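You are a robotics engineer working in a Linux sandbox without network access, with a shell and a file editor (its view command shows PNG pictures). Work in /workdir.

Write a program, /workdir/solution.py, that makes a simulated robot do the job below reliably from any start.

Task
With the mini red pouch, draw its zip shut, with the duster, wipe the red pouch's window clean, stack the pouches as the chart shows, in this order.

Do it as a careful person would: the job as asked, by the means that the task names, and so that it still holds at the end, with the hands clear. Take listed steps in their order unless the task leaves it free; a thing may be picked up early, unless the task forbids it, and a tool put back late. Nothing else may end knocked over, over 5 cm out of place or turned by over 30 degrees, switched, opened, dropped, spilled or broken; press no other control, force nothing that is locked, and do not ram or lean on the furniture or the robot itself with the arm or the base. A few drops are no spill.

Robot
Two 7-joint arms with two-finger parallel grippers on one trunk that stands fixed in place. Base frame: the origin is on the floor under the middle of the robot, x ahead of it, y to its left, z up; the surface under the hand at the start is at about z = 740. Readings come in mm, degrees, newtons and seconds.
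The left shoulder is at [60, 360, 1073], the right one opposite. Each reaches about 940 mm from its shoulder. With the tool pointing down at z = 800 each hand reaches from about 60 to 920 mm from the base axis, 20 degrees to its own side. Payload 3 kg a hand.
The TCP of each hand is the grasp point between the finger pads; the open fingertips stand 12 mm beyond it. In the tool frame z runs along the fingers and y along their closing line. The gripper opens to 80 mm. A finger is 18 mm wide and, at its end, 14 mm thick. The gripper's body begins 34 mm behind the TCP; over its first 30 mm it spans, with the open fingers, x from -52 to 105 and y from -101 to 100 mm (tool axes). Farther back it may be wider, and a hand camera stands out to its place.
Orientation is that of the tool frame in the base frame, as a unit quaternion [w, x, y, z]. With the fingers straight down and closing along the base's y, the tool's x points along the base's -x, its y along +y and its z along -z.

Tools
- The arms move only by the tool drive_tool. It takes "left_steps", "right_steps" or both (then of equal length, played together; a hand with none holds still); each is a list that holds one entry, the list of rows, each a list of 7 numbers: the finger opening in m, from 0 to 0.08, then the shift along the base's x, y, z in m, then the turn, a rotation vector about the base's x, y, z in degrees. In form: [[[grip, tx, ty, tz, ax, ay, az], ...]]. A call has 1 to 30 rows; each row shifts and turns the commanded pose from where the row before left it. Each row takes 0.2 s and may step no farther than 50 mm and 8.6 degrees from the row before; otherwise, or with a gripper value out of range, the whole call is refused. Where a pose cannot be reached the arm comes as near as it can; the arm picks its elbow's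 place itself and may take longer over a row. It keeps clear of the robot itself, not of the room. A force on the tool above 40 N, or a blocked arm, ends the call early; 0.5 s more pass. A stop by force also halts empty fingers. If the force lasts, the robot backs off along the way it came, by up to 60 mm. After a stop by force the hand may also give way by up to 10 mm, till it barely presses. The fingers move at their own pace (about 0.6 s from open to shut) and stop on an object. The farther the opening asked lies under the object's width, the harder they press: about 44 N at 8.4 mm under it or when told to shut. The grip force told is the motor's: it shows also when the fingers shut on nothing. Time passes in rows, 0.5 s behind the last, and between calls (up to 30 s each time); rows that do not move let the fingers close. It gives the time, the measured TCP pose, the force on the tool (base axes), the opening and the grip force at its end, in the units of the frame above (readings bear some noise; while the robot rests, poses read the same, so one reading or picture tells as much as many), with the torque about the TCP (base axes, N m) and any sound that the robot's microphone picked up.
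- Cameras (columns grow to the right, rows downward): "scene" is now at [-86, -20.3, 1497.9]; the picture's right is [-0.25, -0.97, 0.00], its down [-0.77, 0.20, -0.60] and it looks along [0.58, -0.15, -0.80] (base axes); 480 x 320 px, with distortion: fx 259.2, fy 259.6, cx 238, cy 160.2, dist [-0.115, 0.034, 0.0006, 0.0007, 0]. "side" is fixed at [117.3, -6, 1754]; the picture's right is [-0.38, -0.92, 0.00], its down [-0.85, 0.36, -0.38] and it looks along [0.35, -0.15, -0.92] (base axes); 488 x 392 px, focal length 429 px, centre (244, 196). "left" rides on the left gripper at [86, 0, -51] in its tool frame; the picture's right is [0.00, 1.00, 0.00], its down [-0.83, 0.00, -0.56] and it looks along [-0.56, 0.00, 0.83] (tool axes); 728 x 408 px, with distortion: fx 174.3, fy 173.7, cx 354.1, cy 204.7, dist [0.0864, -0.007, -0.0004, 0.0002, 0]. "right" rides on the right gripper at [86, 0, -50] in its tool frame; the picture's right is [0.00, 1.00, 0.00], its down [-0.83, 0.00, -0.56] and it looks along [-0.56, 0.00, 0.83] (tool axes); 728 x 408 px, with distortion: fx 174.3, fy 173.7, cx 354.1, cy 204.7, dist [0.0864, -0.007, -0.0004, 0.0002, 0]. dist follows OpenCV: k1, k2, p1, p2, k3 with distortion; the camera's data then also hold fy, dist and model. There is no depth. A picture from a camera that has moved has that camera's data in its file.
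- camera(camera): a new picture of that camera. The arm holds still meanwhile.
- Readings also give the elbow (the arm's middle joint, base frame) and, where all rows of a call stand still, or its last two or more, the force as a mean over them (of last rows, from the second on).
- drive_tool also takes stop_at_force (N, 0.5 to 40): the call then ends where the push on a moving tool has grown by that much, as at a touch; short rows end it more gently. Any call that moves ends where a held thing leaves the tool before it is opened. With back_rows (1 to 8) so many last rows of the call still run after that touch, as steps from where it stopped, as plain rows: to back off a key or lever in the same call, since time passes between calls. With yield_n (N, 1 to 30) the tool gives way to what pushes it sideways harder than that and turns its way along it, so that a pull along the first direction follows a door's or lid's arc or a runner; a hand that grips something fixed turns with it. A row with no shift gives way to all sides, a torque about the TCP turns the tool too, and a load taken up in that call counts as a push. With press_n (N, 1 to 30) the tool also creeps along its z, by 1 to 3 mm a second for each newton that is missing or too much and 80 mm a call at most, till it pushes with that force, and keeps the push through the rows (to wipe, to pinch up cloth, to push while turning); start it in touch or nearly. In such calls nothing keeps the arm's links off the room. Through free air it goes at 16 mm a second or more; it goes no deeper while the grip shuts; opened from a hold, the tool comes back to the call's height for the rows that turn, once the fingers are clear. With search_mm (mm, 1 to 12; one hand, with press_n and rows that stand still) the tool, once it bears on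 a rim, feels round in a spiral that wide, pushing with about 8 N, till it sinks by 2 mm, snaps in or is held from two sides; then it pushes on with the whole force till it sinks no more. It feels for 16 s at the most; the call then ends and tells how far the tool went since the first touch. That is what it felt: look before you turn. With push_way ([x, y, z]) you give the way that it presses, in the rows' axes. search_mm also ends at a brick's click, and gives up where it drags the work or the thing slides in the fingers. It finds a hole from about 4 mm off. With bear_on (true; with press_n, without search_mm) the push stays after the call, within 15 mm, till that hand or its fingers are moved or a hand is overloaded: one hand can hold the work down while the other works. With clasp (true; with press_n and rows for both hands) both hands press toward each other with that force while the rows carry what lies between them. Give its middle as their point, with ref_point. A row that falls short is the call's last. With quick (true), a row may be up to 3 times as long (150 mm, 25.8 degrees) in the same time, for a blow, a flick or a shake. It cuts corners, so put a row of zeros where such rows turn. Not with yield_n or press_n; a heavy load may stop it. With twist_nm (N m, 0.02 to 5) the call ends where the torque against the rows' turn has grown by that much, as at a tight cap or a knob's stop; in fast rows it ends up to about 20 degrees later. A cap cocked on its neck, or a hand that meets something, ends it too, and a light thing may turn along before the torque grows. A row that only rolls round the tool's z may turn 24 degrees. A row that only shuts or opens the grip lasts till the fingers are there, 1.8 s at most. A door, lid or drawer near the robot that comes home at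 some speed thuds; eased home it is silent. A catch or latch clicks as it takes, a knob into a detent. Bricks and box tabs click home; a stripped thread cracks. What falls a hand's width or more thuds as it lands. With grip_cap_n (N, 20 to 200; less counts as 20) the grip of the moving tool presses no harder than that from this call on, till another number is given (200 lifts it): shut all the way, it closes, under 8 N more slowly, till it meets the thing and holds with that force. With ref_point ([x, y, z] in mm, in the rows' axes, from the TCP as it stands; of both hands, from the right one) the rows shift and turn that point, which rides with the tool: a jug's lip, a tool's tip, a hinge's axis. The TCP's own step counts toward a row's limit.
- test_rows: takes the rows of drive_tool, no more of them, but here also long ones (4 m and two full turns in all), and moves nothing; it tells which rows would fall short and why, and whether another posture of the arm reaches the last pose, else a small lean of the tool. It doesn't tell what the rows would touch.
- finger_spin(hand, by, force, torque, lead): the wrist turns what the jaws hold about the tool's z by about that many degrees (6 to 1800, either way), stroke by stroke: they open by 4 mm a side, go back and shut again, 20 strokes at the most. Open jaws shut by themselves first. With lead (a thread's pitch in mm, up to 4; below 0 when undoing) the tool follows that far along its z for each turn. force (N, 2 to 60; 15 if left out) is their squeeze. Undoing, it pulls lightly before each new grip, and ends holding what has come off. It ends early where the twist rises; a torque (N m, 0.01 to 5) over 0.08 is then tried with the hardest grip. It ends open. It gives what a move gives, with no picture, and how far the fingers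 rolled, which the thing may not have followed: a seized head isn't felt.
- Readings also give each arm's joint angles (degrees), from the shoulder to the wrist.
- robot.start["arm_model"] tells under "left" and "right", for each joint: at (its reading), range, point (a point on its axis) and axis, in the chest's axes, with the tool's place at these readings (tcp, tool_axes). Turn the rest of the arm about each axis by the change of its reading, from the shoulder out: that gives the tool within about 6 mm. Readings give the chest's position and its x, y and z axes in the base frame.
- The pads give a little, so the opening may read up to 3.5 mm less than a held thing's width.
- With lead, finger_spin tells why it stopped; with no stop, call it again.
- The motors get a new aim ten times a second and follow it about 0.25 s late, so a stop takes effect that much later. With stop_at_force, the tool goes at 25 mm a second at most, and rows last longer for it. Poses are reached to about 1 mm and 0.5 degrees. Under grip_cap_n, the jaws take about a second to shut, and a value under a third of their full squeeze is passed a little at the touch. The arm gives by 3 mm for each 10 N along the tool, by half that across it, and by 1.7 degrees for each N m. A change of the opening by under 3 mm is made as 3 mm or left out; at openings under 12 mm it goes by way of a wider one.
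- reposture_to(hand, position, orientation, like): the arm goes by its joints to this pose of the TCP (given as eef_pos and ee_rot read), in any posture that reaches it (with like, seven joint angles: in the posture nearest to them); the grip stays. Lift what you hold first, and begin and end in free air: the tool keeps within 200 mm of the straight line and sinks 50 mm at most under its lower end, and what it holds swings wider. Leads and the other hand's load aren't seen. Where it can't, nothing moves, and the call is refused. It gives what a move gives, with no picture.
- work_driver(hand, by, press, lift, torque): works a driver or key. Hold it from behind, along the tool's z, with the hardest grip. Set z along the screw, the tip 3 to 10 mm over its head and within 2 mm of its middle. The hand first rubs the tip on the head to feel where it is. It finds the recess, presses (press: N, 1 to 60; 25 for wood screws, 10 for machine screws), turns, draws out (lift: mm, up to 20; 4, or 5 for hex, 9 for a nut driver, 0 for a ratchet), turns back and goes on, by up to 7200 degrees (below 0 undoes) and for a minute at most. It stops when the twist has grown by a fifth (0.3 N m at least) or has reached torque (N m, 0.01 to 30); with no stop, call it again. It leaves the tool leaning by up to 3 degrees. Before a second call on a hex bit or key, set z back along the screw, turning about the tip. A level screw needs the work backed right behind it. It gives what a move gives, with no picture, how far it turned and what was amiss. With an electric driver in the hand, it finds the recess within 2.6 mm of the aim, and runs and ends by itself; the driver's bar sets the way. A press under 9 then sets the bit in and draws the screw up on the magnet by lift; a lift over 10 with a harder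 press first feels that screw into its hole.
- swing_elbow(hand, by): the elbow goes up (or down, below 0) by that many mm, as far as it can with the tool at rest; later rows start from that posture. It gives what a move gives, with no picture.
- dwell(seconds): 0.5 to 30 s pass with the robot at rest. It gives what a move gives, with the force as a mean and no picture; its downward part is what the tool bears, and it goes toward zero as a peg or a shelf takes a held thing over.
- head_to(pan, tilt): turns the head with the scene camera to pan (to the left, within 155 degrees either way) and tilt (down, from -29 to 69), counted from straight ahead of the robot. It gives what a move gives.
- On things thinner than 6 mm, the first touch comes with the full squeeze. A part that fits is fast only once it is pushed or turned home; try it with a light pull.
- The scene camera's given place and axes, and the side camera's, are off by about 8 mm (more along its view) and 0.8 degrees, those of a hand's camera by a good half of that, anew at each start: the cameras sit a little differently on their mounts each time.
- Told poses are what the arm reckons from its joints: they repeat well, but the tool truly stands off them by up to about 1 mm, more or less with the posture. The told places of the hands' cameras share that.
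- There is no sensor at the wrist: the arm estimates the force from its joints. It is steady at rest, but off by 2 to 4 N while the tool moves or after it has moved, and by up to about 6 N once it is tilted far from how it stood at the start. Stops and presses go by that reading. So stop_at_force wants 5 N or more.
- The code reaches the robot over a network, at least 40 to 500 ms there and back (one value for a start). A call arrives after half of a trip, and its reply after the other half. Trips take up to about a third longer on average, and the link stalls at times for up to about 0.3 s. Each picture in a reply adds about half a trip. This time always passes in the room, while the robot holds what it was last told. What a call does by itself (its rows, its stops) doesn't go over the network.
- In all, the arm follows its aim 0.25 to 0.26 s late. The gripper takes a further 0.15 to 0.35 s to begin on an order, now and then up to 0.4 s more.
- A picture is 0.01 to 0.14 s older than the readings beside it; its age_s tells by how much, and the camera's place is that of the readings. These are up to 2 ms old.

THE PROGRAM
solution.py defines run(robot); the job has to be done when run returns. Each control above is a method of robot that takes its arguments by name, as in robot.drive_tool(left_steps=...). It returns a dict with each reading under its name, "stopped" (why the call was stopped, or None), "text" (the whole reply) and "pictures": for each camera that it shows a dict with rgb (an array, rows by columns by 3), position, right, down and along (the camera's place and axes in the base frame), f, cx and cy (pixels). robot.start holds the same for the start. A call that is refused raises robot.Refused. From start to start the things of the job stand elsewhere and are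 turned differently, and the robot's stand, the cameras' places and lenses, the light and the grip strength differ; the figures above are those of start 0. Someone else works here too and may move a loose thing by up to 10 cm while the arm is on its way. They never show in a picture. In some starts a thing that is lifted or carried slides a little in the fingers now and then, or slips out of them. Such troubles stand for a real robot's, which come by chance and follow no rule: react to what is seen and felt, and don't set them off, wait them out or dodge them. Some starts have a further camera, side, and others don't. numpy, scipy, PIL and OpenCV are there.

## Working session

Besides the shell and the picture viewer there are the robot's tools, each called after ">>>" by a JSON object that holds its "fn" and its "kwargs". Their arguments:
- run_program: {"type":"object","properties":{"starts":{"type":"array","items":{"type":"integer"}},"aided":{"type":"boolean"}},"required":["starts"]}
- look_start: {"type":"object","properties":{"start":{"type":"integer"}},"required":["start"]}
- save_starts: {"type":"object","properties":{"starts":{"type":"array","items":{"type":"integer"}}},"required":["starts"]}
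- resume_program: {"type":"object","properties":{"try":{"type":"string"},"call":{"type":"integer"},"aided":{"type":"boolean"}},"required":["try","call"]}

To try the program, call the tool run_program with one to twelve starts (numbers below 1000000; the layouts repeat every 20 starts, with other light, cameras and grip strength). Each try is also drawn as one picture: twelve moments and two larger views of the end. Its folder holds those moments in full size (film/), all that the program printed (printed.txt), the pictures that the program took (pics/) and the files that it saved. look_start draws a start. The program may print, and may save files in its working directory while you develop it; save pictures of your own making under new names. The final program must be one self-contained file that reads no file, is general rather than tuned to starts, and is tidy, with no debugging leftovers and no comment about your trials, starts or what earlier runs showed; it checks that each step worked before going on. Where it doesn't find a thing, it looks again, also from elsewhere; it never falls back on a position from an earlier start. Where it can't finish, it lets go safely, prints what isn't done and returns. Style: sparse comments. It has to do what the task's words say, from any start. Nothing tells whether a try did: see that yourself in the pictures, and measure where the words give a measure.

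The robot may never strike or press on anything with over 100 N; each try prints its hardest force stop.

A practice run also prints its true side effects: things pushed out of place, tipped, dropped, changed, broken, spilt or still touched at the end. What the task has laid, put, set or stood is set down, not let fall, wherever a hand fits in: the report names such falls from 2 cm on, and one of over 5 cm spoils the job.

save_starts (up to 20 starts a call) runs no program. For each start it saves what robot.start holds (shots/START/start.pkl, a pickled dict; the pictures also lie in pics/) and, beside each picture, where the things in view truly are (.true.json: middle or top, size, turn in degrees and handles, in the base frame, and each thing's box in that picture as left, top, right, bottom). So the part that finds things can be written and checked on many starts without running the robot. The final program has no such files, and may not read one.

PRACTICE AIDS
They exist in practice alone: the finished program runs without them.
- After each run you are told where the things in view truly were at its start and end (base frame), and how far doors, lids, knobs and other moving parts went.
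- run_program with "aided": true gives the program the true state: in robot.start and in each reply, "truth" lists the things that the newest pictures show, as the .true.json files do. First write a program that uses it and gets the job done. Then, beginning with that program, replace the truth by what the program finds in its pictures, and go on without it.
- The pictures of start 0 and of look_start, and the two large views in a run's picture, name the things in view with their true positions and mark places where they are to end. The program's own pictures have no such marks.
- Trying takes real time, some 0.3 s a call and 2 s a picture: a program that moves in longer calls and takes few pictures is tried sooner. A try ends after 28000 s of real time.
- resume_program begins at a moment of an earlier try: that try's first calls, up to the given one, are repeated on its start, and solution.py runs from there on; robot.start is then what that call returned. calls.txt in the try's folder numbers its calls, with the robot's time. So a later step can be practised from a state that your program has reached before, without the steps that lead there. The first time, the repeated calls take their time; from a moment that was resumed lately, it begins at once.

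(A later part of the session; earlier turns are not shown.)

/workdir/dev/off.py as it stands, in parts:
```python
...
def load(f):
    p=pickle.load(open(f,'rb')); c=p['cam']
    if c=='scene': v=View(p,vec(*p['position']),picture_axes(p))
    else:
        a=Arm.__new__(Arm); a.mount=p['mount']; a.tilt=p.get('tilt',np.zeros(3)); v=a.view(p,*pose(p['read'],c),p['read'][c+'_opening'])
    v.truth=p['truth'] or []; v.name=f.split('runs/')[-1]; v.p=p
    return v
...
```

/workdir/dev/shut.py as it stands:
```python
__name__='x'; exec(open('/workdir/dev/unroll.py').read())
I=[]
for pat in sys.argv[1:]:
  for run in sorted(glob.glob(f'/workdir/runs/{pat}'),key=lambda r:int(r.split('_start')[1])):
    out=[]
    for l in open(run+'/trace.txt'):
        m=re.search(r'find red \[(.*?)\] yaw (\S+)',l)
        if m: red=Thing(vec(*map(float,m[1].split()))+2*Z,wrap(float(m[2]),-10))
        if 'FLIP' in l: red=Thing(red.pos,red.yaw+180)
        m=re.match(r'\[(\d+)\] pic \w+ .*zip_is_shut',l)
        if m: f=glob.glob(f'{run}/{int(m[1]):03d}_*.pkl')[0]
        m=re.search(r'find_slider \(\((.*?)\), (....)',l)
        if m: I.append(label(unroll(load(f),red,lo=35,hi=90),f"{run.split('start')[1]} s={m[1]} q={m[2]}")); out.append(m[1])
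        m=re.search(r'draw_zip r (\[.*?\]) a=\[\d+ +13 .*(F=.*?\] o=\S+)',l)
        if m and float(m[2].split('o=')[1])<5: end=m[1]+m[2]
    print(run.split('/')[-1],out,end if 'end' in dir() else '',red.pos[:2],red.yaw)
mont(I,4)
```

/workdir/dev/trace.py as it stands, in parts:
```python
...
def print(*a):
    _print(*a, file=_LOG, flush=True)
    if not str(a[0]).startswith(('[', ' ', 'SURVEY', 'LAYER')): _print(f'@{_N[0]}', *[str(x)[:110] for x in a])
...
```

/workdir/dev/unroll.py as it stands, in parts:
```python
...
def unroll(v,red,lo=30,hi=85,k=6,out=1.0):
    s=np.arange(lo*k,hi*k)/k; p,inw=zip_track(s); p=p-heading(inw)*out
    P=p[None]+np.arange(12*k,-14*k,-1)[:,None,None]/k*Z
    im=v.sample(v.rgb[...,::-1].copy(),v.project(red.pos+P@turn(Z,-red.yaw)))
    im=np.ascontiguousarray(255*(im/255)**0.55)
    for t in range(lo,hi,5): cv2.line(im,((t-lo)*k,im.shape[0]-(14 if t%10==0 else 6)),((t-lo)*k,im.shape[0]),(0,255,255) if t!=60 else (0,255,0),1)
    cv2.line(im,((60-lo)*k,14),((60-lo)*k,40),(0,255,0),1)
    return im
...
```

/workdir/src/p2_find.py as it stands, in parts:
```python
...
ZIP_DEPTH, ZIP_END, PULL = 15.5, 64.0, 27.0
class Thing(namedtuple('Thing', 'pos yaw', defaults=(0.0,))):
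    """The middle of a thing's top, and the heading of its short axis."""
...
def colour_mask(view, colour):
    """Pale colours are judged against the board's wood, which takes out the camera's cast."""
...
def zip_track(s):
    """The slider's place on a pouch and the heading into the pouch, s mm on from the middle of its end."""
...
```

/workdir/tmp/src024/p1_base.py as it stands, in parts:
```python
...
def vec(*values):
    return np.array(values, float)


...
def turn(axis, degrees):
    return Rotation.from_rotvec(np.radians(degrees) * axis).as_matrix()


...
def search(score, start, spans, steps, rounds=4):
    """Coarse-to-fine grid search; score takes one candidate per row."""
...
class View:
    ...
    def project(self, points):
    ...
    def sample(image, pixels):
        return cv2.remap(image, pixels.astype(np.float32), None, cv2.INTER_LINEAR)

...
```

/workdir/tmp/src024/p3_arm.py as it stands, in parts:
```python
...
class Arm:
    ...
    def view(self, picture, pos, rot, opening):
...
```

>>> {"fn": "run_program", "kwargs": {"starts": [42,43,44,47,48,49,51,53,4,60,1,12], "aided": true}}

```text
start 42: the program ran to its end; ended at 103 s after 50 calls; force stops 0; side effects: none; picture: runs/032_start42/film.png
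truly, at the start (base frame, mm): mini red pouch middle [517.0, -142.0, 768.0]; duster middle [520.0, -370.0, 751.0], its own corners [[569.0, -422.0, 750.0], [570.0, -317.0, 750.0], [471.0, -318.0, 750.0], [470.0, -422.0, 750.0]], 100% lying open; packing card middle [675.0, -393.0, 804.0], turned 0.0 degrees; packing card middle [675.0, -429.0, 804.0], turned 0.0 degrees; packing card middle [675.0, -465.0, 804.0], turned 0.0 degrees; packing card middle [675.0, -501.0, 804.0], turned 0.0 degrees; mini blue pouch middle [530.0, 128.0, 761.0]; mini blue pouch middle [695.0, 153.0, 761.0]; mini blue pouch middle [695.0, -34.0, 761.0]; white stacking plate middle [690.0, -245.0, 753.0], turned -90.0 degrees; pouch batch board middle [605.0, -140.0, 755.0], turned -90.0 degrees
truly, at the end (base frame, mm): mini red pouch middle [522.0, -143.0, 768.0]; duster middle [520.0, -370.0, 751.0], its own corners [[569.0, -422.0, 750.0], [570.0, -317.0, 750.0], [471.0, -318.0, 750.0], [470.0, -422.0, 750.0]], 100% lying open; packing card middle [675.0, -395.0, 804.0], turned 0.0 degrees; packing card middle [675.0, -431.0, 804.0], turned 0.0 degrees; packing card middle [675.0, -467.0, 804.0], turned 0.0 degrees; packing card middle [675.0, -503.0, 804.0], turned 0.0 degrees; mini blue pouch middle [530.0, 128.0, 761.0]; mini blue pouch middle [695.0, 153.0, 761.0]; mini blue pouch middle [695.0, -34.0, 761.0]; white stacking plate middle [690.0, -245.0, 753.0], turned -90.0 degrees; pouch batch board middle [605.0, -140.0, 755.0], turned -90.0 degrees
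truly, parts that move: door lever turns from 0 (shut) to 40 (open) degrees: -0 at the start, -0 to -0 on the way, -0 at the end

start 43: the program ran to its end; ended at 89 s after 50 calls; force stops 0; side effects: none; picture: runs/032_start43/film.png
truly, at the start (base frame, mm): mini red pouch middle [417.0, -192.0, 768.0]; duster middle [420.0, -420.0, 751.0], its own corners [[469.0, -472.0, 750.0], [470.0, -367.0, 750.0], [371.0, -368.0, 750.0], [370.0, -472.0, 750.0]], 100% lying open; packing card middle [575.0, -444.0, 804.0], turned 0.0 degrees; packing card middle [575.0, -480.0, 804.0], turned 0.0 degrees; packing card middle [575.0, -516.0, 804.0], turned 0.0 degrees; packing card middle [575.0, -552.0, 804.0], turned 0.0 degrees; mini blue pouch middle [430.0, 78.0, 761.0]; mini blue pouch middle [595.0, 103.0, 761.0]; mini blue pouch middle [595.0, -84.0, 761.0]; white stacking plate middle [602.0, -316.0, 753.0], turned -164.0 degrees; pouch batch board middle [505.0, -190.0, 755.0], turned -90.0 degrees
truly, at the end (base frame, mm): mini red pouch middle [425.0, -190.0, 768.0]; duster middle [420.0, -420.0, 751.0], its own corners [[470.0, -472.0, 750.0], [470.0, -367.0, 750.0], [371.0, -368.0, 750.0], [370.0, -472.0, 750.0]], 100% lying open; packing card middle [575.0, -445.0, 804.0], turned 0.0 degrees; packing card middle [575.0, -481.0, 804.0], turned 0.0 degrees; packing card middle [575.0, -517.0, 804.0], turned 0.0 degrees; packing card middle [575.0, -553.0, 804.0], turned 0.0 degrees; mini blue pouch middle [430.0, 78.0, 761.0]; mini blue pouch middle [595.0, 103.0, 761.0]; mini blue pouch middle [595.0, -84.0, 761.0]; white stacking plate middle [602.0, -316.0, 753.0], turned -164.0 degrees; pouch batch board middle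 [505.0, -190.0, 755.0], turned -90.0 degrees; door lever middle [772.0, 462.0, 1021.0], turned to -0.0 degrees (shut 0.0, open 40.0); door middle [772.0, 750.0, 999.0], turned to 0.0 degrees (shut 0.0, open 100.0)
truly, parts that move: door turns from 0 (shut) to 100 (open) degrees: 0 at the start, 0 to 0 on the way, 0 at the end; door lever turns from 0 (shut) to 40 (open) degrees: -0 at the start, -0 to -0 on the way, -0 at the end

start 44: the program ran to its end; ended at 92 s after 50 calls; force stops 0; side effects: none; picture: runs/032_start44/film.png
truly, at the start (base frame, mm): mini red pouch middle [567.0, -92.0, 768.0]; duster middle [570.0, -320.0, 751.0], its own corners [[619.0, -372.0, 750.0], [620.0, -267.0, 750.0], [521.0, -268.0, 750.0], [520.0, -372.0, 750.0]], 100% lying open; packing card middle [725.0, -343.0, 804.0], turned 0.0 degrees; packing card middle [725.0, -379.0, 804.0], turned 0.0 degrees; packing card middle [725.0, -415.0, 804.0], turned 0.0 degrees; packing card middle [725.0, -451.0, 804.0], turned 0.0 degrees; mini blue pouch middle [580.0, 178.0, 761.0]; mini blue pouch middle [745.0, 203.0, 761.0]; mini blue pouch middle [745.0, 16.0, 761.0]; white stacking plate middle [740.0, -195.0, 753.0], turned -90.0 degrees; pouch batch board middle [655.0, -90.0, 755.0], turned -90.0 degrees
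truly, at the end (base frame, mm): mini red pouch middle [572.0, -90.0, 767.0]; duster middle [570.0, -320.0, 751.0], its own corners [[619.0, -372.0, 750.0], [620.0, -267.0, 750.0], [521.0, -268.0, 750.0], [520.0, -372.0, 750.0]], 100% lying open; packing card middle [725.0, -345.0, 804.0], turned 0.0 degrees; packing card middle [725.0, -381.0, 804.0], turned 0.0 degrees; packing card middle [725.0, -417.0, 804.0], turned 0.0 degrees; packing card middle [725.0, -453.0, 804.0], turned 0.0 degrees; mini blue pouch middle [580.0, 178.0, 761.0]; mini blue pouch middle [745.0, 203.0, 761.0]; mini blue pouch middle [745.0, 16.0, 761.0]; white stacking plate middle [740.0, -195.0, 753.0], turned -90.0 degrees; pouch batch board middle [655.0, -90.0, 755.0], turned -90.0 degrees
truly, parts that move: door lever turns from 0 (shut) to 40 (open) degrees: -0 at the start, -0 to -0 on the way, -0 at the end

start 47: the program ran to its end; ended at 104 s after 50 calls; force stops 1, the hardest at 40 N; side effects: none; picture: runs/032_start47/film.png
truly, at the start (base frame, mm): mini red pouch middle [467.0, -142.0, 768.0]; duster middle [470.0, -370.0, 751.0], its own corners [[519.0, -422.0, 750.0], [520.0, -317.0, 750.0], [421.0, -318.0, 750.0], [420.0, -422.0, 750.0]], 100% lying open; packing card middle [625.0, -393.0, 804.0], turned 0.0 degrees; packing card middle [625.0, -429.0, 804.0], turned 0.0 degrees; packing card middle [625.0, -465.0, 804.0], turned 0.0 degrees; packing card middle [625.0, -501.0, 804.0], turned 0.0 degrees; mini blue pouch middle [480.0, 128.0, 761.0]; mini blue pouch middle [645.0, 153.0, 761.0]; mini blue pouch middle [645.0, -34.0, 761.0]; white stacking plate middle [628.0, -239.0, 753.0], turned -80.0 degrees; pouch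 batch board middle [555.0, -140.0, 755.0], turned -90.0 degrees
truly, at the end (base frame, mm): mini red pouch middle [472.0, -140.0, 768.0]; duster middle [470.0, -370.0, 751.0], its own corners [[519.0, -422.0, 750.0], [520.0, -317.0, 750.0], [421.0, -318.0, 750.0], [420.0, -422.0, 750.0]], 100% lying open; packing card middle [625.0, -395.0, 804.0], turned 0.0 degrees; packing card middle [625.0, -431.0, 804.0], turned 0.0 degrees; packing card middle [625.0, -467.0, 804.0], turned 0.0 degrees; packing card middle [625.0, -503.0, 804.0], turned 0.0 degrees; mini blue pouch middle [480.0, 128.0, 761.0]; mini blue pouch middle [645.0, 153.0, 761.0]; mini blue pouch middle [645.0, -34.0, 761.0]; white stacking plate middle [629.0, -239.0, 753.0], turned -81.0 degrees; pouch batch board middle [555.0, -140.0, 755.0], turned -90.0 degrees; door lever middle [822.0, 512.0, 1021.0], turned to -0.0 degrees (shut 0.0, open 40.0)
truly, parts that move: door lever turns from 0 (shut) to 40 (open) degrees: -0 at the start, -0 to -0 on the way, -0 at the end

start 48: the program ran to its end; ended at 117 s after 50 calls; force stops 0; side effects: none; picture: runs/032_start48/film.png
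truly, at the start (base frame, mm): mini red pouch middle [367.0, -92.0, 768.0]; duster middle [370.0, -320.0, 751.0], its own corners [[419.0, -372.0, 750.0], [420.0, -268.0, 750.0], [321.0, -268.0, 750.0], [320.0, -372.0, 750.0]], 100% lying open; packing card middle [525.0, -344.0, 804.0], turned 0.0 degrees; packing card middle [525.0, -380.0, 804.0], turned 0.0 degrees; packing card middle [525.0, -416.0, 804.0], turned 0.0 degrees; packing card middle [525.0, -452.0, 804.0], turned 0.0 degrees; mini blue pouch middle [380.0, 178.0, 761.0]; mini blue pouch middle [545.0, 203.0, 761.0]; mini blue pouch middle [545.0, 16.0, 761.0]; white stacking plate middle [556.0, -199.0, 753.0], turned 45.0 degrees; pouch batch board middle [455.0, -90.0, 755.0], turned -90.0 degrees
truly, at the end (base frame, mm): mini red pouch middle [370.0, -90.0, 767.0]; duster middle [370.0, -320.0, 751.0], its own corners [[419.0, -372.0, 750.0], [420.0, -268.0, 750.0], [321.0, -268.0, 750.0], [320.0, -372.0, 750.0]], 100% lying open; packing card middle [525.0, -345.0, 804.0], turned 0.0 degrees; packing card middle [525.0, -381.0, 804.0], turned 0.0 degrees; packing card middle [525.0, -417.0, 804.0], turned 0.0 degrees; packing card middle [525.0, -453.0, 804.0], turned 0.0 degrees; mini blue pouch middle [380.0, 178.0, 761.0]; mini blue pouch middle [545.0, 203.0, 761.0]; mini blue pouch middle [545.0, 16.0, 761.0]; white stacking plate middle [556.0, -199.0, 753.0], turned 45.0 degrees; pouch batch board middle [455.0, -90.0, 755.0], turned -90.0 degrees; door lever middle [722.0, 561.0, 1021.0], turned to -0.0 degrees (shut 0.0, open 40.0); door middle [722.0, 850.0, 999.0], turned to 0.0 degrees (shut 0.0, open 100.0)
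truly, parts that move: door lever turns from 0 (shut) to 40 (open) degrees: -0 at the start, -0 to -0 on the way, -0 at the end; door turns from 0 (shut) to 100 (open) degrees: 0 at the start, 0 to 0 on the way, 0 at the end

start 49: the program ran to its end; ended at 106 s after 50 calls; force stops 0; side effects: none; picture: runs/032_start49/film.png
truly, at the start (base frame, mm): mini red pouch middle [567.0, -42.0, 768.0]; duster middle [570.0, -270.0, 751.0], its own corners [[619.0, -322.0, 750.0], [620.0, -218.0, 750.0], [521.0, -218.0, 750.0], [520.0, -322.0, 750.0]], 100% lying open; packing card middle [725.0, -294.0, 804.0], turned 0.0 degrees; packing card middle [725.0, -330.0, 804.0], turned 0.0 degrees; packing card middle [725.0, -366.0, 804.0], turned 0.0 degrees; packing card middle [725.0, -402.0, 804.0], turned 0.0 degrees; mini blue pouch middle [580.0, 228.0, 761.0]; mini blue pouch middle [745.0, 253.0, 761.0]; mini blue pouch middle [745.0, 66.0, 761.0]; white stacking plate middle [740.0, -145.0, 753.0], turned -90.0 degrees; pouch batch board middle [655.0, -40.0, 755.0], turned -90.0 degrees
truly, at the end (base frame, mm): mini red pouch middle [573.0, -40.0, 768.0]; duster middle [570.0, -270.0, 751.0], its own corners [[619.0, -322.0, 750.0], [620.0, -218.0, 750.0], [521.0, -218.0, 750.0], [520.0, -322.0, 750.0]], 100% lying open; packing card middle [725.0, -295.0, 804.0], turned 0.0 degrees; packing card middle [725.0, -331.0, 804.0], turned 0.0 degrees; packing card middle [725.0, -367.0, 804.0], turned 0.0 degrees; packing card middle [725.0, -403.0, 804.0], turned 0.0 degrees; mini blue pouch middle [580.0, 228.0, 761.0]; mini blue pouch middle [745.0, 253.0, 761.0]; mini blue pouch middle [745.0, 66.0, 761.0]; white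 stacking plate middle [740.0, -145.0, 753.0], turned -90.0 degrees; pouch batch board middle [655.0, -40.0, 755.0], turned -90.0 degrees
truly, parts that move: door lever turns from 0 (shut) to 40 (open) degrees: -0 at the start, -0 to -0 on the way, -0 at the end

start 51: the program ran to its end; ended at 112 s after 50 calls; force stops 0; side effects: none; picture: runs/032_start51/film.png
truly, at the start (base frame, mm): mini red pouch middle [517.0, -192.0, 768.0]; duster middle [520.0, -420.0, 751.0], its own corners [[569.0, -472.0, 750.0], [570.0, -367.0, 750.0], [471.0, -368.0, 750.0], [470.0, -472.0, 750.0]], 100% lying open; packing card middle [675.0, -443.0, 804.0], turned 0.0 degrees; packing card middle [675.0, -479.0, 804.0], turned 0.0 degrees; packing card middle [675.0, -515.0, 804.0], turned 0.0 degrees; packing card middle [675.0, -551.0, 804.0], turned 0.0 degrees; mini blue pouch middle [530.0, 78.0, 761.0]; mini blue pouch middle [695.0, 103.0, 761.0]; mini blue pouch middle [695.0, -84.0, 761.0]; white stacking plate middle [690.0, -295.0, 753.0], turned -90.0 degrees; pouch batch board middle [605.0, -190.0, 755.0], turned -90.0 degrees
truly, at the end (base frame, mm): mini red pouch middle [525.0, -188.0, 767.0]; duster middle [520.0, -420.0, 751.0], its own corners [[570.0, -472.0, 750.0], [570.0, -367.0, 750.0], [471.0, -368.0, 750.0], [470.0, -472.0, 750.0]], 100% lying open; packing card middle [675.0, -445.0, 804.0], turned 0.0 degrees; packing card middle [675.0, -481.0, 804.0], turned 0.0 degrees; packing card middle [675.0, -517.0, 804.0], turned 0.0 degrees; packing card middle [675.0, -553.0, 804.0], turned 0.0 degrees; mini blue pouch middle [530.0, 78.0, 761.0]; mini blue pouch middle [695.0, 103.0, 761.0]; mini blue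 pouch middle [695.0, -84.0, 761.0]; white stacking plate middle [690.0, -295.0, 753.0], turned -90.0 degrees; pouch batch board middle [605.0, -190.0, 755.0], turned -90.0 degrees
truly, parts that move: door lever turns from 0 (shut) to 40 (open) degrees: -0 at the start, -0 to -0 on the way, -0 at the end

start 53: the program ran to its end; ended at 95 s after 50 calls; force stops 0; side effects: none; picture: runs/032_start53/film.png
truly, at the start (base frame, mm): mini red pouch middle [467.0, -142.0, 768.0]; duster middle [470.0, -370.0, 751.0], its own corners [[519.0, -422.0, 750.0], [520.0, -317.0, 750.0], [421.0, -318.0, 750.0], [420.0, -422.0, 750.0]], 100% lying open; packing card middle [625.0, -393.0, 804.0], turned 0.0 degrees; packing card middle [625.0, -429.0, 804.0], turned 0.0 degrees; packing card middle [625.0, -465.0, 804.0], turned 0.0 degrees; packing card middle [625.0, -501.0, 804.0], turned 0.0 degrees; mini blue pouch middle [480.0, 128.0, 761.0]; mini blue pouch middle [645.0, 153.0, 761.0]; mini blue pouch middle [645.0, -34.0, 761.0]; white stacking plate middle [640.0, -245.0, 753.0], turned -90.0 degrees; pouch batch board middle [555.0, -140.0, 755.0], turned -90.0 degrees
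truly, at the end (base frame, mm): mini red pouch middle [473.0, -140.0, 768.0]; duster middle [470.0, -370.0, 751.0], its own corners [[519.0, -422.0, 750.0], [520.0, -317.0, 750.0], [421.0, -318.0, 750.0], [420.0, -422.0, 750.0]], 100% lying open; packing card middle [625.0, -395.0, 804.0], turned 0.0 degrees; packing card middle [625.0, -431.0, 804.0], turned 0.0 degrees; packing card middle [625.0, -467.0, 804.0], turned 0.0 degrees; packing card middle [625.0, -503.0, 804.0], turned 0.0 degrees; mini blue pouch middle [480.0, 128.0, 761.0]; mini blue pouch middle [645.0, 153.0, 761.0]; mini blue pouch middle [645.0, -34.0, 761.0]; white stacking plate middle [640.0, -245.0, 753.0], turned -90.0 degrees; pouch batch board middle [555.0, -140.0, 755.0], turned -90.0 degrees; door lever middle [822.0, 512.0, 1021.0], turned to -0.0 degrees (shut 0.0, open 40.0)
truly, parts that move: door lever turns from 0 (shut) to 40 (open) degrees: -0 at the start, -0 to -0 on the way, -0 at the end

start 4: the program ran to its end; ended at 95 s after 50 calls; force stops 0; side effects: none; picture: runs/032_start4/film.png
truly, at the start (base frame, mm): mini red pouch middle [567.0, -92.0, 768.0]; duster middle [570.0, -320.0, 751.0], its own corners [[619.0, -372.0, 750.0], [620.0, -268.0, 750.0], [521.0, -268.0, 750.0], [520.0, -372.0, 750.0]], 100% lying open; packing card middle [725.0, -344.0, 804.0], turned 0.0 degrees; packing card middle [725.0, -380.0, 804.0], turned 0.0 degrees; packing card middle [725.0, -416.0, 804.0], turned 0.0 degrees; packing card middle [725.0, -452.0, 804.0], turned 0.0 degrees; mini blue pouch middle [580.0, 178.0, 761.0]; mini blue pouch middle [745.0, 203.0, 761.0]; mini blue pouch middle [745.0, 16.0, 761.0]; white stacking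 plate middle [740.0, -195.0, 753.0], turned -90.0 degrees; pouch batch board middle [655.0, -90.0, 755.0], turned -90.0 degrees
truly, at the end (base frame, mm): mini red pouch middle [569.0, -93.0, 767.0]; duster middle [570.0, -320.0, 751.0], its own corners [[619.0, -372.0, 750.0], [620.0, -268.0, 750.0], [521.0, -268.0, 750.0], [520.0, -372.0, 750.0]], 100% lying open; packing card middle [725.0, -345.0, 804.0], turned 0.0 degrees; packing card middle [725.0, -381.0, 804.0], turned 0.0 degrees; packing card middle [725.0, -417.0, 804.0], turned 0.0 degrees; packing card middle [725.0, -453.0, 804.0], turned 0.0 degrees; mini blue pouch middle [580.0, 178.0, 761.0]; mini blue pouch middle [745.0, 203.0, 761.0]; mini blue pouch middle [745.0, 16.0, 761.0]; white stacking plate middle [740.0, -195.0, 753.0], turned -90.0 degrees; pouch batch board middle [655.0, -90.0, 755.0], turned -90.0 degrees
truly, parts that move: door lever turns from 0 (shut) to 40 (open) degrees: -0 at the start, -0 to -0 on the way, -0 at the end

start 60: the program ran to its end; ended at 93 s after 50 calls; force stops 0; side effects: none; picture: runs/032_start60/film.png
truly, at the start (base frame, mm): mini red pouch middle [367.0, -142.0, 768.0]; duster middle [370.0, -370.0, 751.0], its own corners [[419.0, -422.0, 750.0], [420.0, -317.0, 750.0], [321.0, -318.0, 750.0], [320.0, -422.0, 750.0]], 100% lying open; packing card middle [525.0, -394.0, 804.0], turned 0.0 degrees; packing card middle [525.0, -430.0, 804.0], turned 0.0 degrees; packing card middle [525.0, -466.0, 804.0], turned 0.0 degrees; packing card middle [525.0, -502.0, 804.0], turned 0.0 degrees; mini blue pouch middle [380.0, 128.0, 761.0]; mini blue pouch middle [545.0, 153.0, 761.0]; mini blue pouch middle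 [545.0, -34.0, 761.0]; white stacking plate middle [540.0, -245.0, 753.0], turned -90.0 degrees; pouch batch board middle [455.0, -140.0, 755.0], turned -90.0 degrees
truly, at the end (base frame, mm): mini red pouch middle [375.0, -139.0, 768.0]; duster middle [370.0, -370.0, 751.0], its own corners [[419.0, -422.0, 750.0], [420.0, -317.0, 750.0], [321.0, -318.0, 750.0], [320.0, -422.0, 750.0]], 100% lying open; packing card middle [525.0, -395.0, 804.0], turned 0.0 degrees; packing card middle [525.0, -431.0, 804.0], turned 0.0 degrees; packing card middle [525.0, -467.0, 804.0], turned 0.0 degrees; packing card middle [525.0, -503.0, 804.0], turned 0.0 degrees; mini blue pouch middle [380.0, 128.0, 761.0]; mini blue pouch middle [545.0, 153.0, 761.0]; mini blue pouch middle [545.0, -34.0, 761.0]; white stacking plate middle [540.0, -245.0, 753.0], turned -90.0 degrees; pouch batch board middle [455.0, -140.0, 755.0], turned -90.0 degrees; door lever middle [722.0, 512.0, 1021.0], turned to -0.0 degrees (shut 0.0, open 40.0); door middle [722.0, 800.0, 999.0], turned to 0.0 degrees (shut 0.0, open 100.0)
truly, parts that move: door lever turns from 0 (shut) to 40 (open) degrees: -0 at the start, -0 to -0 on the way, -0 at the end; door turns from 0 (shut) to 100 (open) degrees: 0 at the start, 0 to 0 on the way, 0 at the end

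start 1: the program ran to its end; ended at 90 s after 50 calls; force stops 0; side effects: none; picture: runs/032_start1/film.png
truly, at the start (base frame, mm): mini red pouch middle [417.0, -92.0, 768.0]; duster middle [420.0, -320.0, 751.0], its own corners [[469.0, -372.0, 750.0], [470.0, -267.0, 750.0], [371.0, -268.0, 750.0], [370.0, -372.0, 750.0]], 100% lying open; packing card middle [575.0, -344.0, 804.0], turned 0.0 degrees; packing card middle [575.0, -380.0, 804.0], turned 0.0 degrees; packing card middle [575.0, -416.0, 804.0], turned 0.0 degrees; packing card middle [575.0, -452.0, 804.0], turned 0.0 degrees; mini blue pouch middle [430.0, 178.0, 761.0]; mini blue pouch middle [595.0, 203.0, 761.0]; mini blue pouch middle [595.0, 16.0, 761.0]; white stacking plate middle [646.0, -189.0, 753.0], turned 94.0 degrees; pouch batch board middle [505.0, -90.0, 755.0], turned -90.0 degrees
truly, at the end (base frame, mm): mini red pouch middle [424.0, -88.0, 768.0]; duster middle [420.0, -320.0, 751.0], its own corners [[469.0, -372.0, 750.0], [470.0, -267.0, 750.0], [371.0, -268.0, 750.0], [370.0, -372.0, 750.0]], 100% lying open; packing card middle [575.0, -345.0, 804.0], turned 0.0 degrees; packing card middle [575.0, -381.0, 804.0], turned 0.0 degrees; packing card middle [575.0, -417.0, 804.0], turned 0.0 degrees; packing card middle [575.0, -453.0, 804.0], turned 0.0 degrees; mini blue pouch middle [430.0, 178.0, 761.0]; mini blue pouch middle [595.0, 203.0, 761.0]; mini blue pouch middle [595.0, 16.0, 761.0]; white stacking plate middle [646.0, -189.0, 753.0], turned 94.0 degrees; pouch batch board middle [505.0, -90.0, 755.0], turned -90.0 degrees; door lever middle [772.0, 562.0, 1021.0], turned to -0.0 degrees (shut 0.0, open 40.0); door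 middle [772.0, 850.0, 999.0], turned to 0.0 degrees (shut 0.0, open 100.0)
truly, parts that move: door lever turns from 0 (shut) to 40 (open) degrees: -0 at the start, -0 to -0 on the way, -0 at the end; door turns from 0 (shut) to 100 (open) degrees: 0 at the start, 0 to 0 on the way, 0 at the end

start 12: the program ran to its end; ended at 91 s after 50 calls; force stops 0; side effects: none; picture: runs/032_start12/film.png
truly, at the start (base frame, mm): mini red pouch middle [467.0, -142.0, 768.0]; duster middle [470.0, -370.0, 751.0], its own corners [[519.0, -422.0, 750.0], [520.0, -317.0, 750.0], [421.0, -318.0, 750.0], [420.0, -422.0, 750.0]], 100% lying open; packing card middle [625.0, -393.0, 804.0], turned 0.0 degrees; packing card middle [625.0, -429.0, 804.0], turned 0.0 degrees; packing card middle [625.0, -465.0, 804.0], turned 0.0 degrees; packing card middle [625.0, -501.0, 804.0], turned 0.0 degrees; mini blue pouch middle [480.0, 128.0, 761.0]; mini blue pouch middle [645.0, 153.0, 761.0]; mini blue pouch middle [645.0, -34.0, 761.0]; white stacking plate middle [680.0, -268.0, 753.0], turned 93.0 degrees; pouch batch board middle [555.0, -140.0, 755.0], turned -90.0 degrees
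truly, at the end (base frame, mm): mini red pouch middle [473.0, -139.0, 768.0]; duster middle [470.0, -370.0, 751.0], its own corners [[519.0, -422.0, 750.0], [520.0, -317.0, 750.0], [421.0, -318.0, 750.0], [420.0, -422.0, 750.0]], 100% lying open; packing card middle [625.0, -395.0, 804.0], turned 0.0 degrees; packing card middle [625.0, -431.0, 804.0], turned 0.0 degrees; packing card middle [625.0, -467.0, 804.0], turned 0.0 degrees; packing card middle [625.0, -503.0, 804.0], turned 0.0 degrees; mini blue pouch middle [480.0, 128.0, 761.0]; mini blue pouch middle [645.0, 153.0, 761.0]; mini blue pouch middle [645.0, -34.0, 761.0]; white stacking plate middle [680.0, -268.0, 753.0], turned 93.0 degrees; pouch batch board middle [555.0, -140.0, 755.0], turned -90.0 degrees; door lever middle [822.0, 512.0, 1021.0], turned to -0.0 degrees (shut 0.0, open 40.0)
truly, parts that move: door lever turns from 0 (shut) to 40 (open) degrees: -0 at the start, -0 to -0 on the way, -0 at the end
```

```bash
cd /workdir && N=$(ls runs | tail -1 | cut -c1-3) && python dev/shut.py "${N}_*"
```

```text
032_start1 ['70.0', '64.25'] [ 502.2 -136.4  766.7]F=[-0.8 -4.3  2.2] o=1.5 [423.9 -87.4] 6.799999999999997
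032_start4 ['70.25', '67.25'] [ 651.3 -138.7  773.8]F=[-4.1 -3.1  0.8] o=1.3 [569.1 -90.9] 2.200000000000003
032_start12 ['63.0', '63.5'] [ 551.7 -186.4  766.4]F=[-1.3 -4.7  0.2] o=1.1 [ 472.4 -136.4] 6.0
032_start42 ['67.75', '63.75'] [ 601.9 -186.8  773.8]F=[-2.7 -2.6  1.2] o=1.6 [ 522.6 -139.9] 1.7999999999999972
032_start43 ['69.0', '62.75'] [ 501.7 -236.4  766.5]F=[-1.4 -4.7  1.2] o=0.8 [ 424.5 -189.1] 5.200000000000003
032_start44 ['62.0', '60.25'] [ 651.4 -136.8  773.4]F=[-3.4 -3.6  2.3] o=1.4 [571.2 -88.8] 3.0
032_start47 ['62.5', '61.25'] [ 553.  -186.9  774.2]F=[-0.2 -2.7  2.5] o=1.4 [ 471.9 -139.5] 4.799999999999997
032_start48 ['63.5', '62.25'] [ 452.1 -135.7  766.4]F=[-1.9 -2.8  0.3] o=1.4 [370.  -87.9] 2.200000000000003
032_start49 ['65.25', '61.25'] [651.4 -87.  773. ]F=[ 0.1 -1.8  0. ] o=1.4 [573.4 -38.9] 3.5
032_start51 ['63.0', '62.0'] [ 601.5 -236.7  773.7]F=[ 0.4 -6.6  2.1] o=1.3 [ 524.9 -186.5] 6.200000000000003
032_start53 ['64.75', '61.5'] [ 552.7 -186.5  774.3]F=[-1.5 -1.5 -0.7] o=1.6 [ 474.2 -138.2] 4.200000000000003
032_start60 ['64.0', '60.75'] [ 451.6 -187.3  773. ]F=[-2.3 -3.  -0.9] o=1.3 [ 374.4 -138.1] 4.5
```

View /workdir/tmp/m1.png

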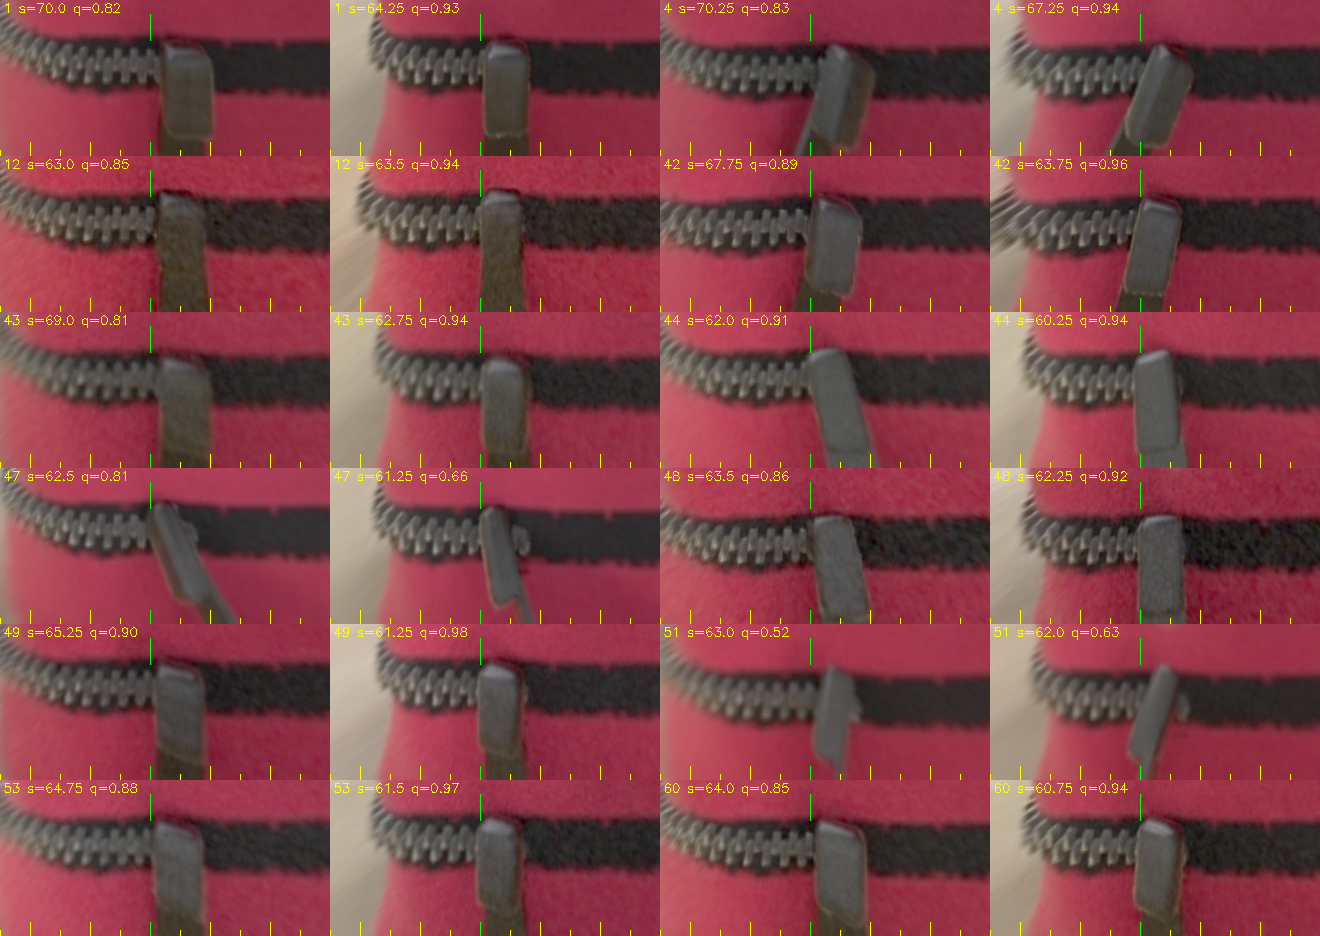

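```bash
cd /workdir && grep -B3 -A2 "STOP" runs/032_start47/trace.txt | grep -v " T " | sed -E 's/ q=\[[^]]*\]//' | cut -c1-260; cat runs/032_start47/printed.txt | head; grep -E "hold|zip_is" runs/032_start47/trace.txt | sed -E 's/ q=\[[^]]*\]//' | cut -c1-200;  python - <<'E'
__name__='x'; exec(open('/workdir/dev/unroll.py').read())
D=[]
for run in sorted(glob.glob('/workdir/runs/02[89]*')+glob.glob('/workdir/runs/03[01]*')):
    P=[re.search(r'CLOSE (\w+) (\[.*\]) (\S+)',l) for l in open(run+'/trace.txt') if 'CLOSE' in l]
    D.append((run[-11:],[load(f) for f in sorted(glob.glob(run+'/*close_red*.pkl'))],Thing(vec(*eval(P[0][2])),float(P[0][3]))))
for run in sorted(glob.glob('/workdir/runs/032*')):
    m=re.findall(r'find red \[(.*?)\] yaw (\S+)',open(run+'/trace.txt').read())[-1]
    D.append((run[-11:],[load(f) for f in sorted(glob.glob(run+'/*zip_is*.pkl'))],Thing(vec(*map(float,m[0].split())),float(m[1]))))
def fs(view,pouch,lo,hi,piv,w):
    red, drops = colour_mask(view, 'red'), np.arange(lo, hi, 1.)
    def score(poses):
        s, slope = poses.T[..., None]
        total = 0
        for aside in range(-w,w):
            points = zip_track(s + slope * (drops + piv) + aside+.5)[0] - drops[:, None] * Z
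            total = total - np.cos((aside+.5)*np.pi/w) * view.sample(red, view.project(pouch.pos + points @ turn(Z, -pouch.yaw)))
        return total.mean(axis=1) / 5
    (s, _), quality = search(score, (ZIP_END - 10, 0), (18, 1.2), (1, 0.2), 3)
    return s, quality
for n,V,p in D: print(n,*[np.round([fs(v,p,*a) for v in V],2).T.ravel()[:3] for a in ((5,14,1,8),(5,11,1,8),(5,11,-1,8),(4,16,0,8))])
E
```

```text
    >> find red [ 470.8 -139.9  786. ] yaw 0.2 q=0.67 (guess [ 496.5 -151.   786. ] 0)
[12] t=23.4 r=48 survey.gauge.swing r [ 456.2 -272.7  900.6] a=[0 0 0] e=1.2 F=[ 0.6 -0.8  1.6] o=79.9 g=0.0
[13] t=24.8 r=52 survey.gauge r [ 457.1 -272.2  782.6] a=[0 0 0] e=0.8 F=[1.3 0.2 1.2] o=0.0 g=24.1
[14] t=30.4 r=60 survey.gauge r [ 456.7 -271.9  761.7] a=[0 0 0] e=21.7 F=[ 1.7 -0.2 -0.4] o=9.9 g=0.5 STOP stopped in row 24 (right hand): the force on the tool passed its limit at 40 N (the readings are from after the stop); the commanded pose is now the mea
[32] t=63.3 r=149 draw_zip.hold.swing l [468.4  89.1 904.1] a=[-65  16   0] e=1.1 F=[-0.6 -0.6 -0.7] o=79.9 g=0.1
[33] t=66.6 r=166 shut_zip.draw_zip.hold l [ 466.2 -106.8  775.2] a=[-65  16   0] e=3.0 F=[-0.8 -2.8  4.8] o=49.8 g=0.1
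[34] t=68.2 r=174 shut_zip.draw_zip.hold l [ 467.1 -107.6  768. ] a=[-65  16   0] e=4.9 F=[-1.9 -1.4 17.6] o=50.0 g=0.1
[46] t=100.3 r=290 shut_zip.zip_is_shut.swing r [ 497.1 -166.7  904.4] a=[155  28   0] e=0.3 F=[-0.6  2.1 -0.4] o=79.9 g=0.1
[47] t=101.8 r=292 shut_zip.zip_is_shut r [ 496.1 -166.5  811.5] a=[155  28   0] e=1.0 F=[2.3 1.  1.3] o=79.9 g=0.1
[48] pic right shut_zip.zip_is_shut
[49] t=103.3 r=297 shut_zip.zip_is_shut r [ 500.4 -145.9  811.3] a=[155  28   0] e=0.5 F=[ 1.1  1.8 -0.5] o=79.9 g=0.1
[50] pic right shut_zip.zip_is_shut
028_start53 [59.   59.25  0.98] [59.   59.    0.98] [60.   59.25  0.98] [60.5  59.25  0.98]
029_start49 [65.25 63.    1.  ] [65.75 67.    1.  ] [66.25 63.25  1.  ] [65.5 65.   1. ]
030_start49 [57.5  59.    0.78] [57.   59.    0.79] [58.5  58.    0.77] [57.5  57.75  0.77]
031_start49 [61.5  58.75  0.97] [62.   58.    0.97] [59.5  58.5   0.98] [59.5  58.75  0.98]
/032_start1 [67.5  64.25  1.01] [67.5  63.75  1.  ] [66.75 63.75  1.  ] [67.25 64.25  1.01]
032_start12 [66.   63.    1.02] [65.5  62.5   1.02] [65.5  62.25  1.02] [65.5  63.    1.01]
/032_start4 [67.25 66.    0.94] [66.25 64.75  0.98] [65.75 63.5   0.98] [68.25 65.25  0.94]
032_start42 [66.   62.75  1.01] [65.5  62.75  1.02] [64.5  62.5   1.02] [65.   62.5   1.02]
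032_start43 [66.75 63.75  1.02] [66.   64.    1.01] [66.   63.5   1.02] [66.25 63.25  1.02]
032_start44 [64.   60.75  1.02] [64.   61.5   1.02] [64.5  61.75  1.02] [64.25 61.5   1.02]
032_start47 [61.5  62.    0.89] [61.   62.    0.94] [63.   62.5   0.94] [64.   60.75  0.88]
032_start48 [65.25 63.    1.02] [64.75 62.5   1.02] [64.5  63.    1.02] [64.75 63.    1.02]
032_start49 [65.25 63.    1.02] [65.75 62.5   1.02] [65.   62.5   1.02] [65.25 63.    1.02]
032_start51 [64.75 62.    0.49] [62.5  62.5   0.72] [62.5  60.75  0.72] [61.   61.25  0.44]
032_start53 [65.25 63.    1.02] [64.75 61.5   1.02] [65.   62.    1.02] [65.25 63.    1.02]
032_start60 [65.5  61.75  1.02] [65.   61.75  1.03] [64.75 62.    1.02] [65.5  62.    1.02]
```

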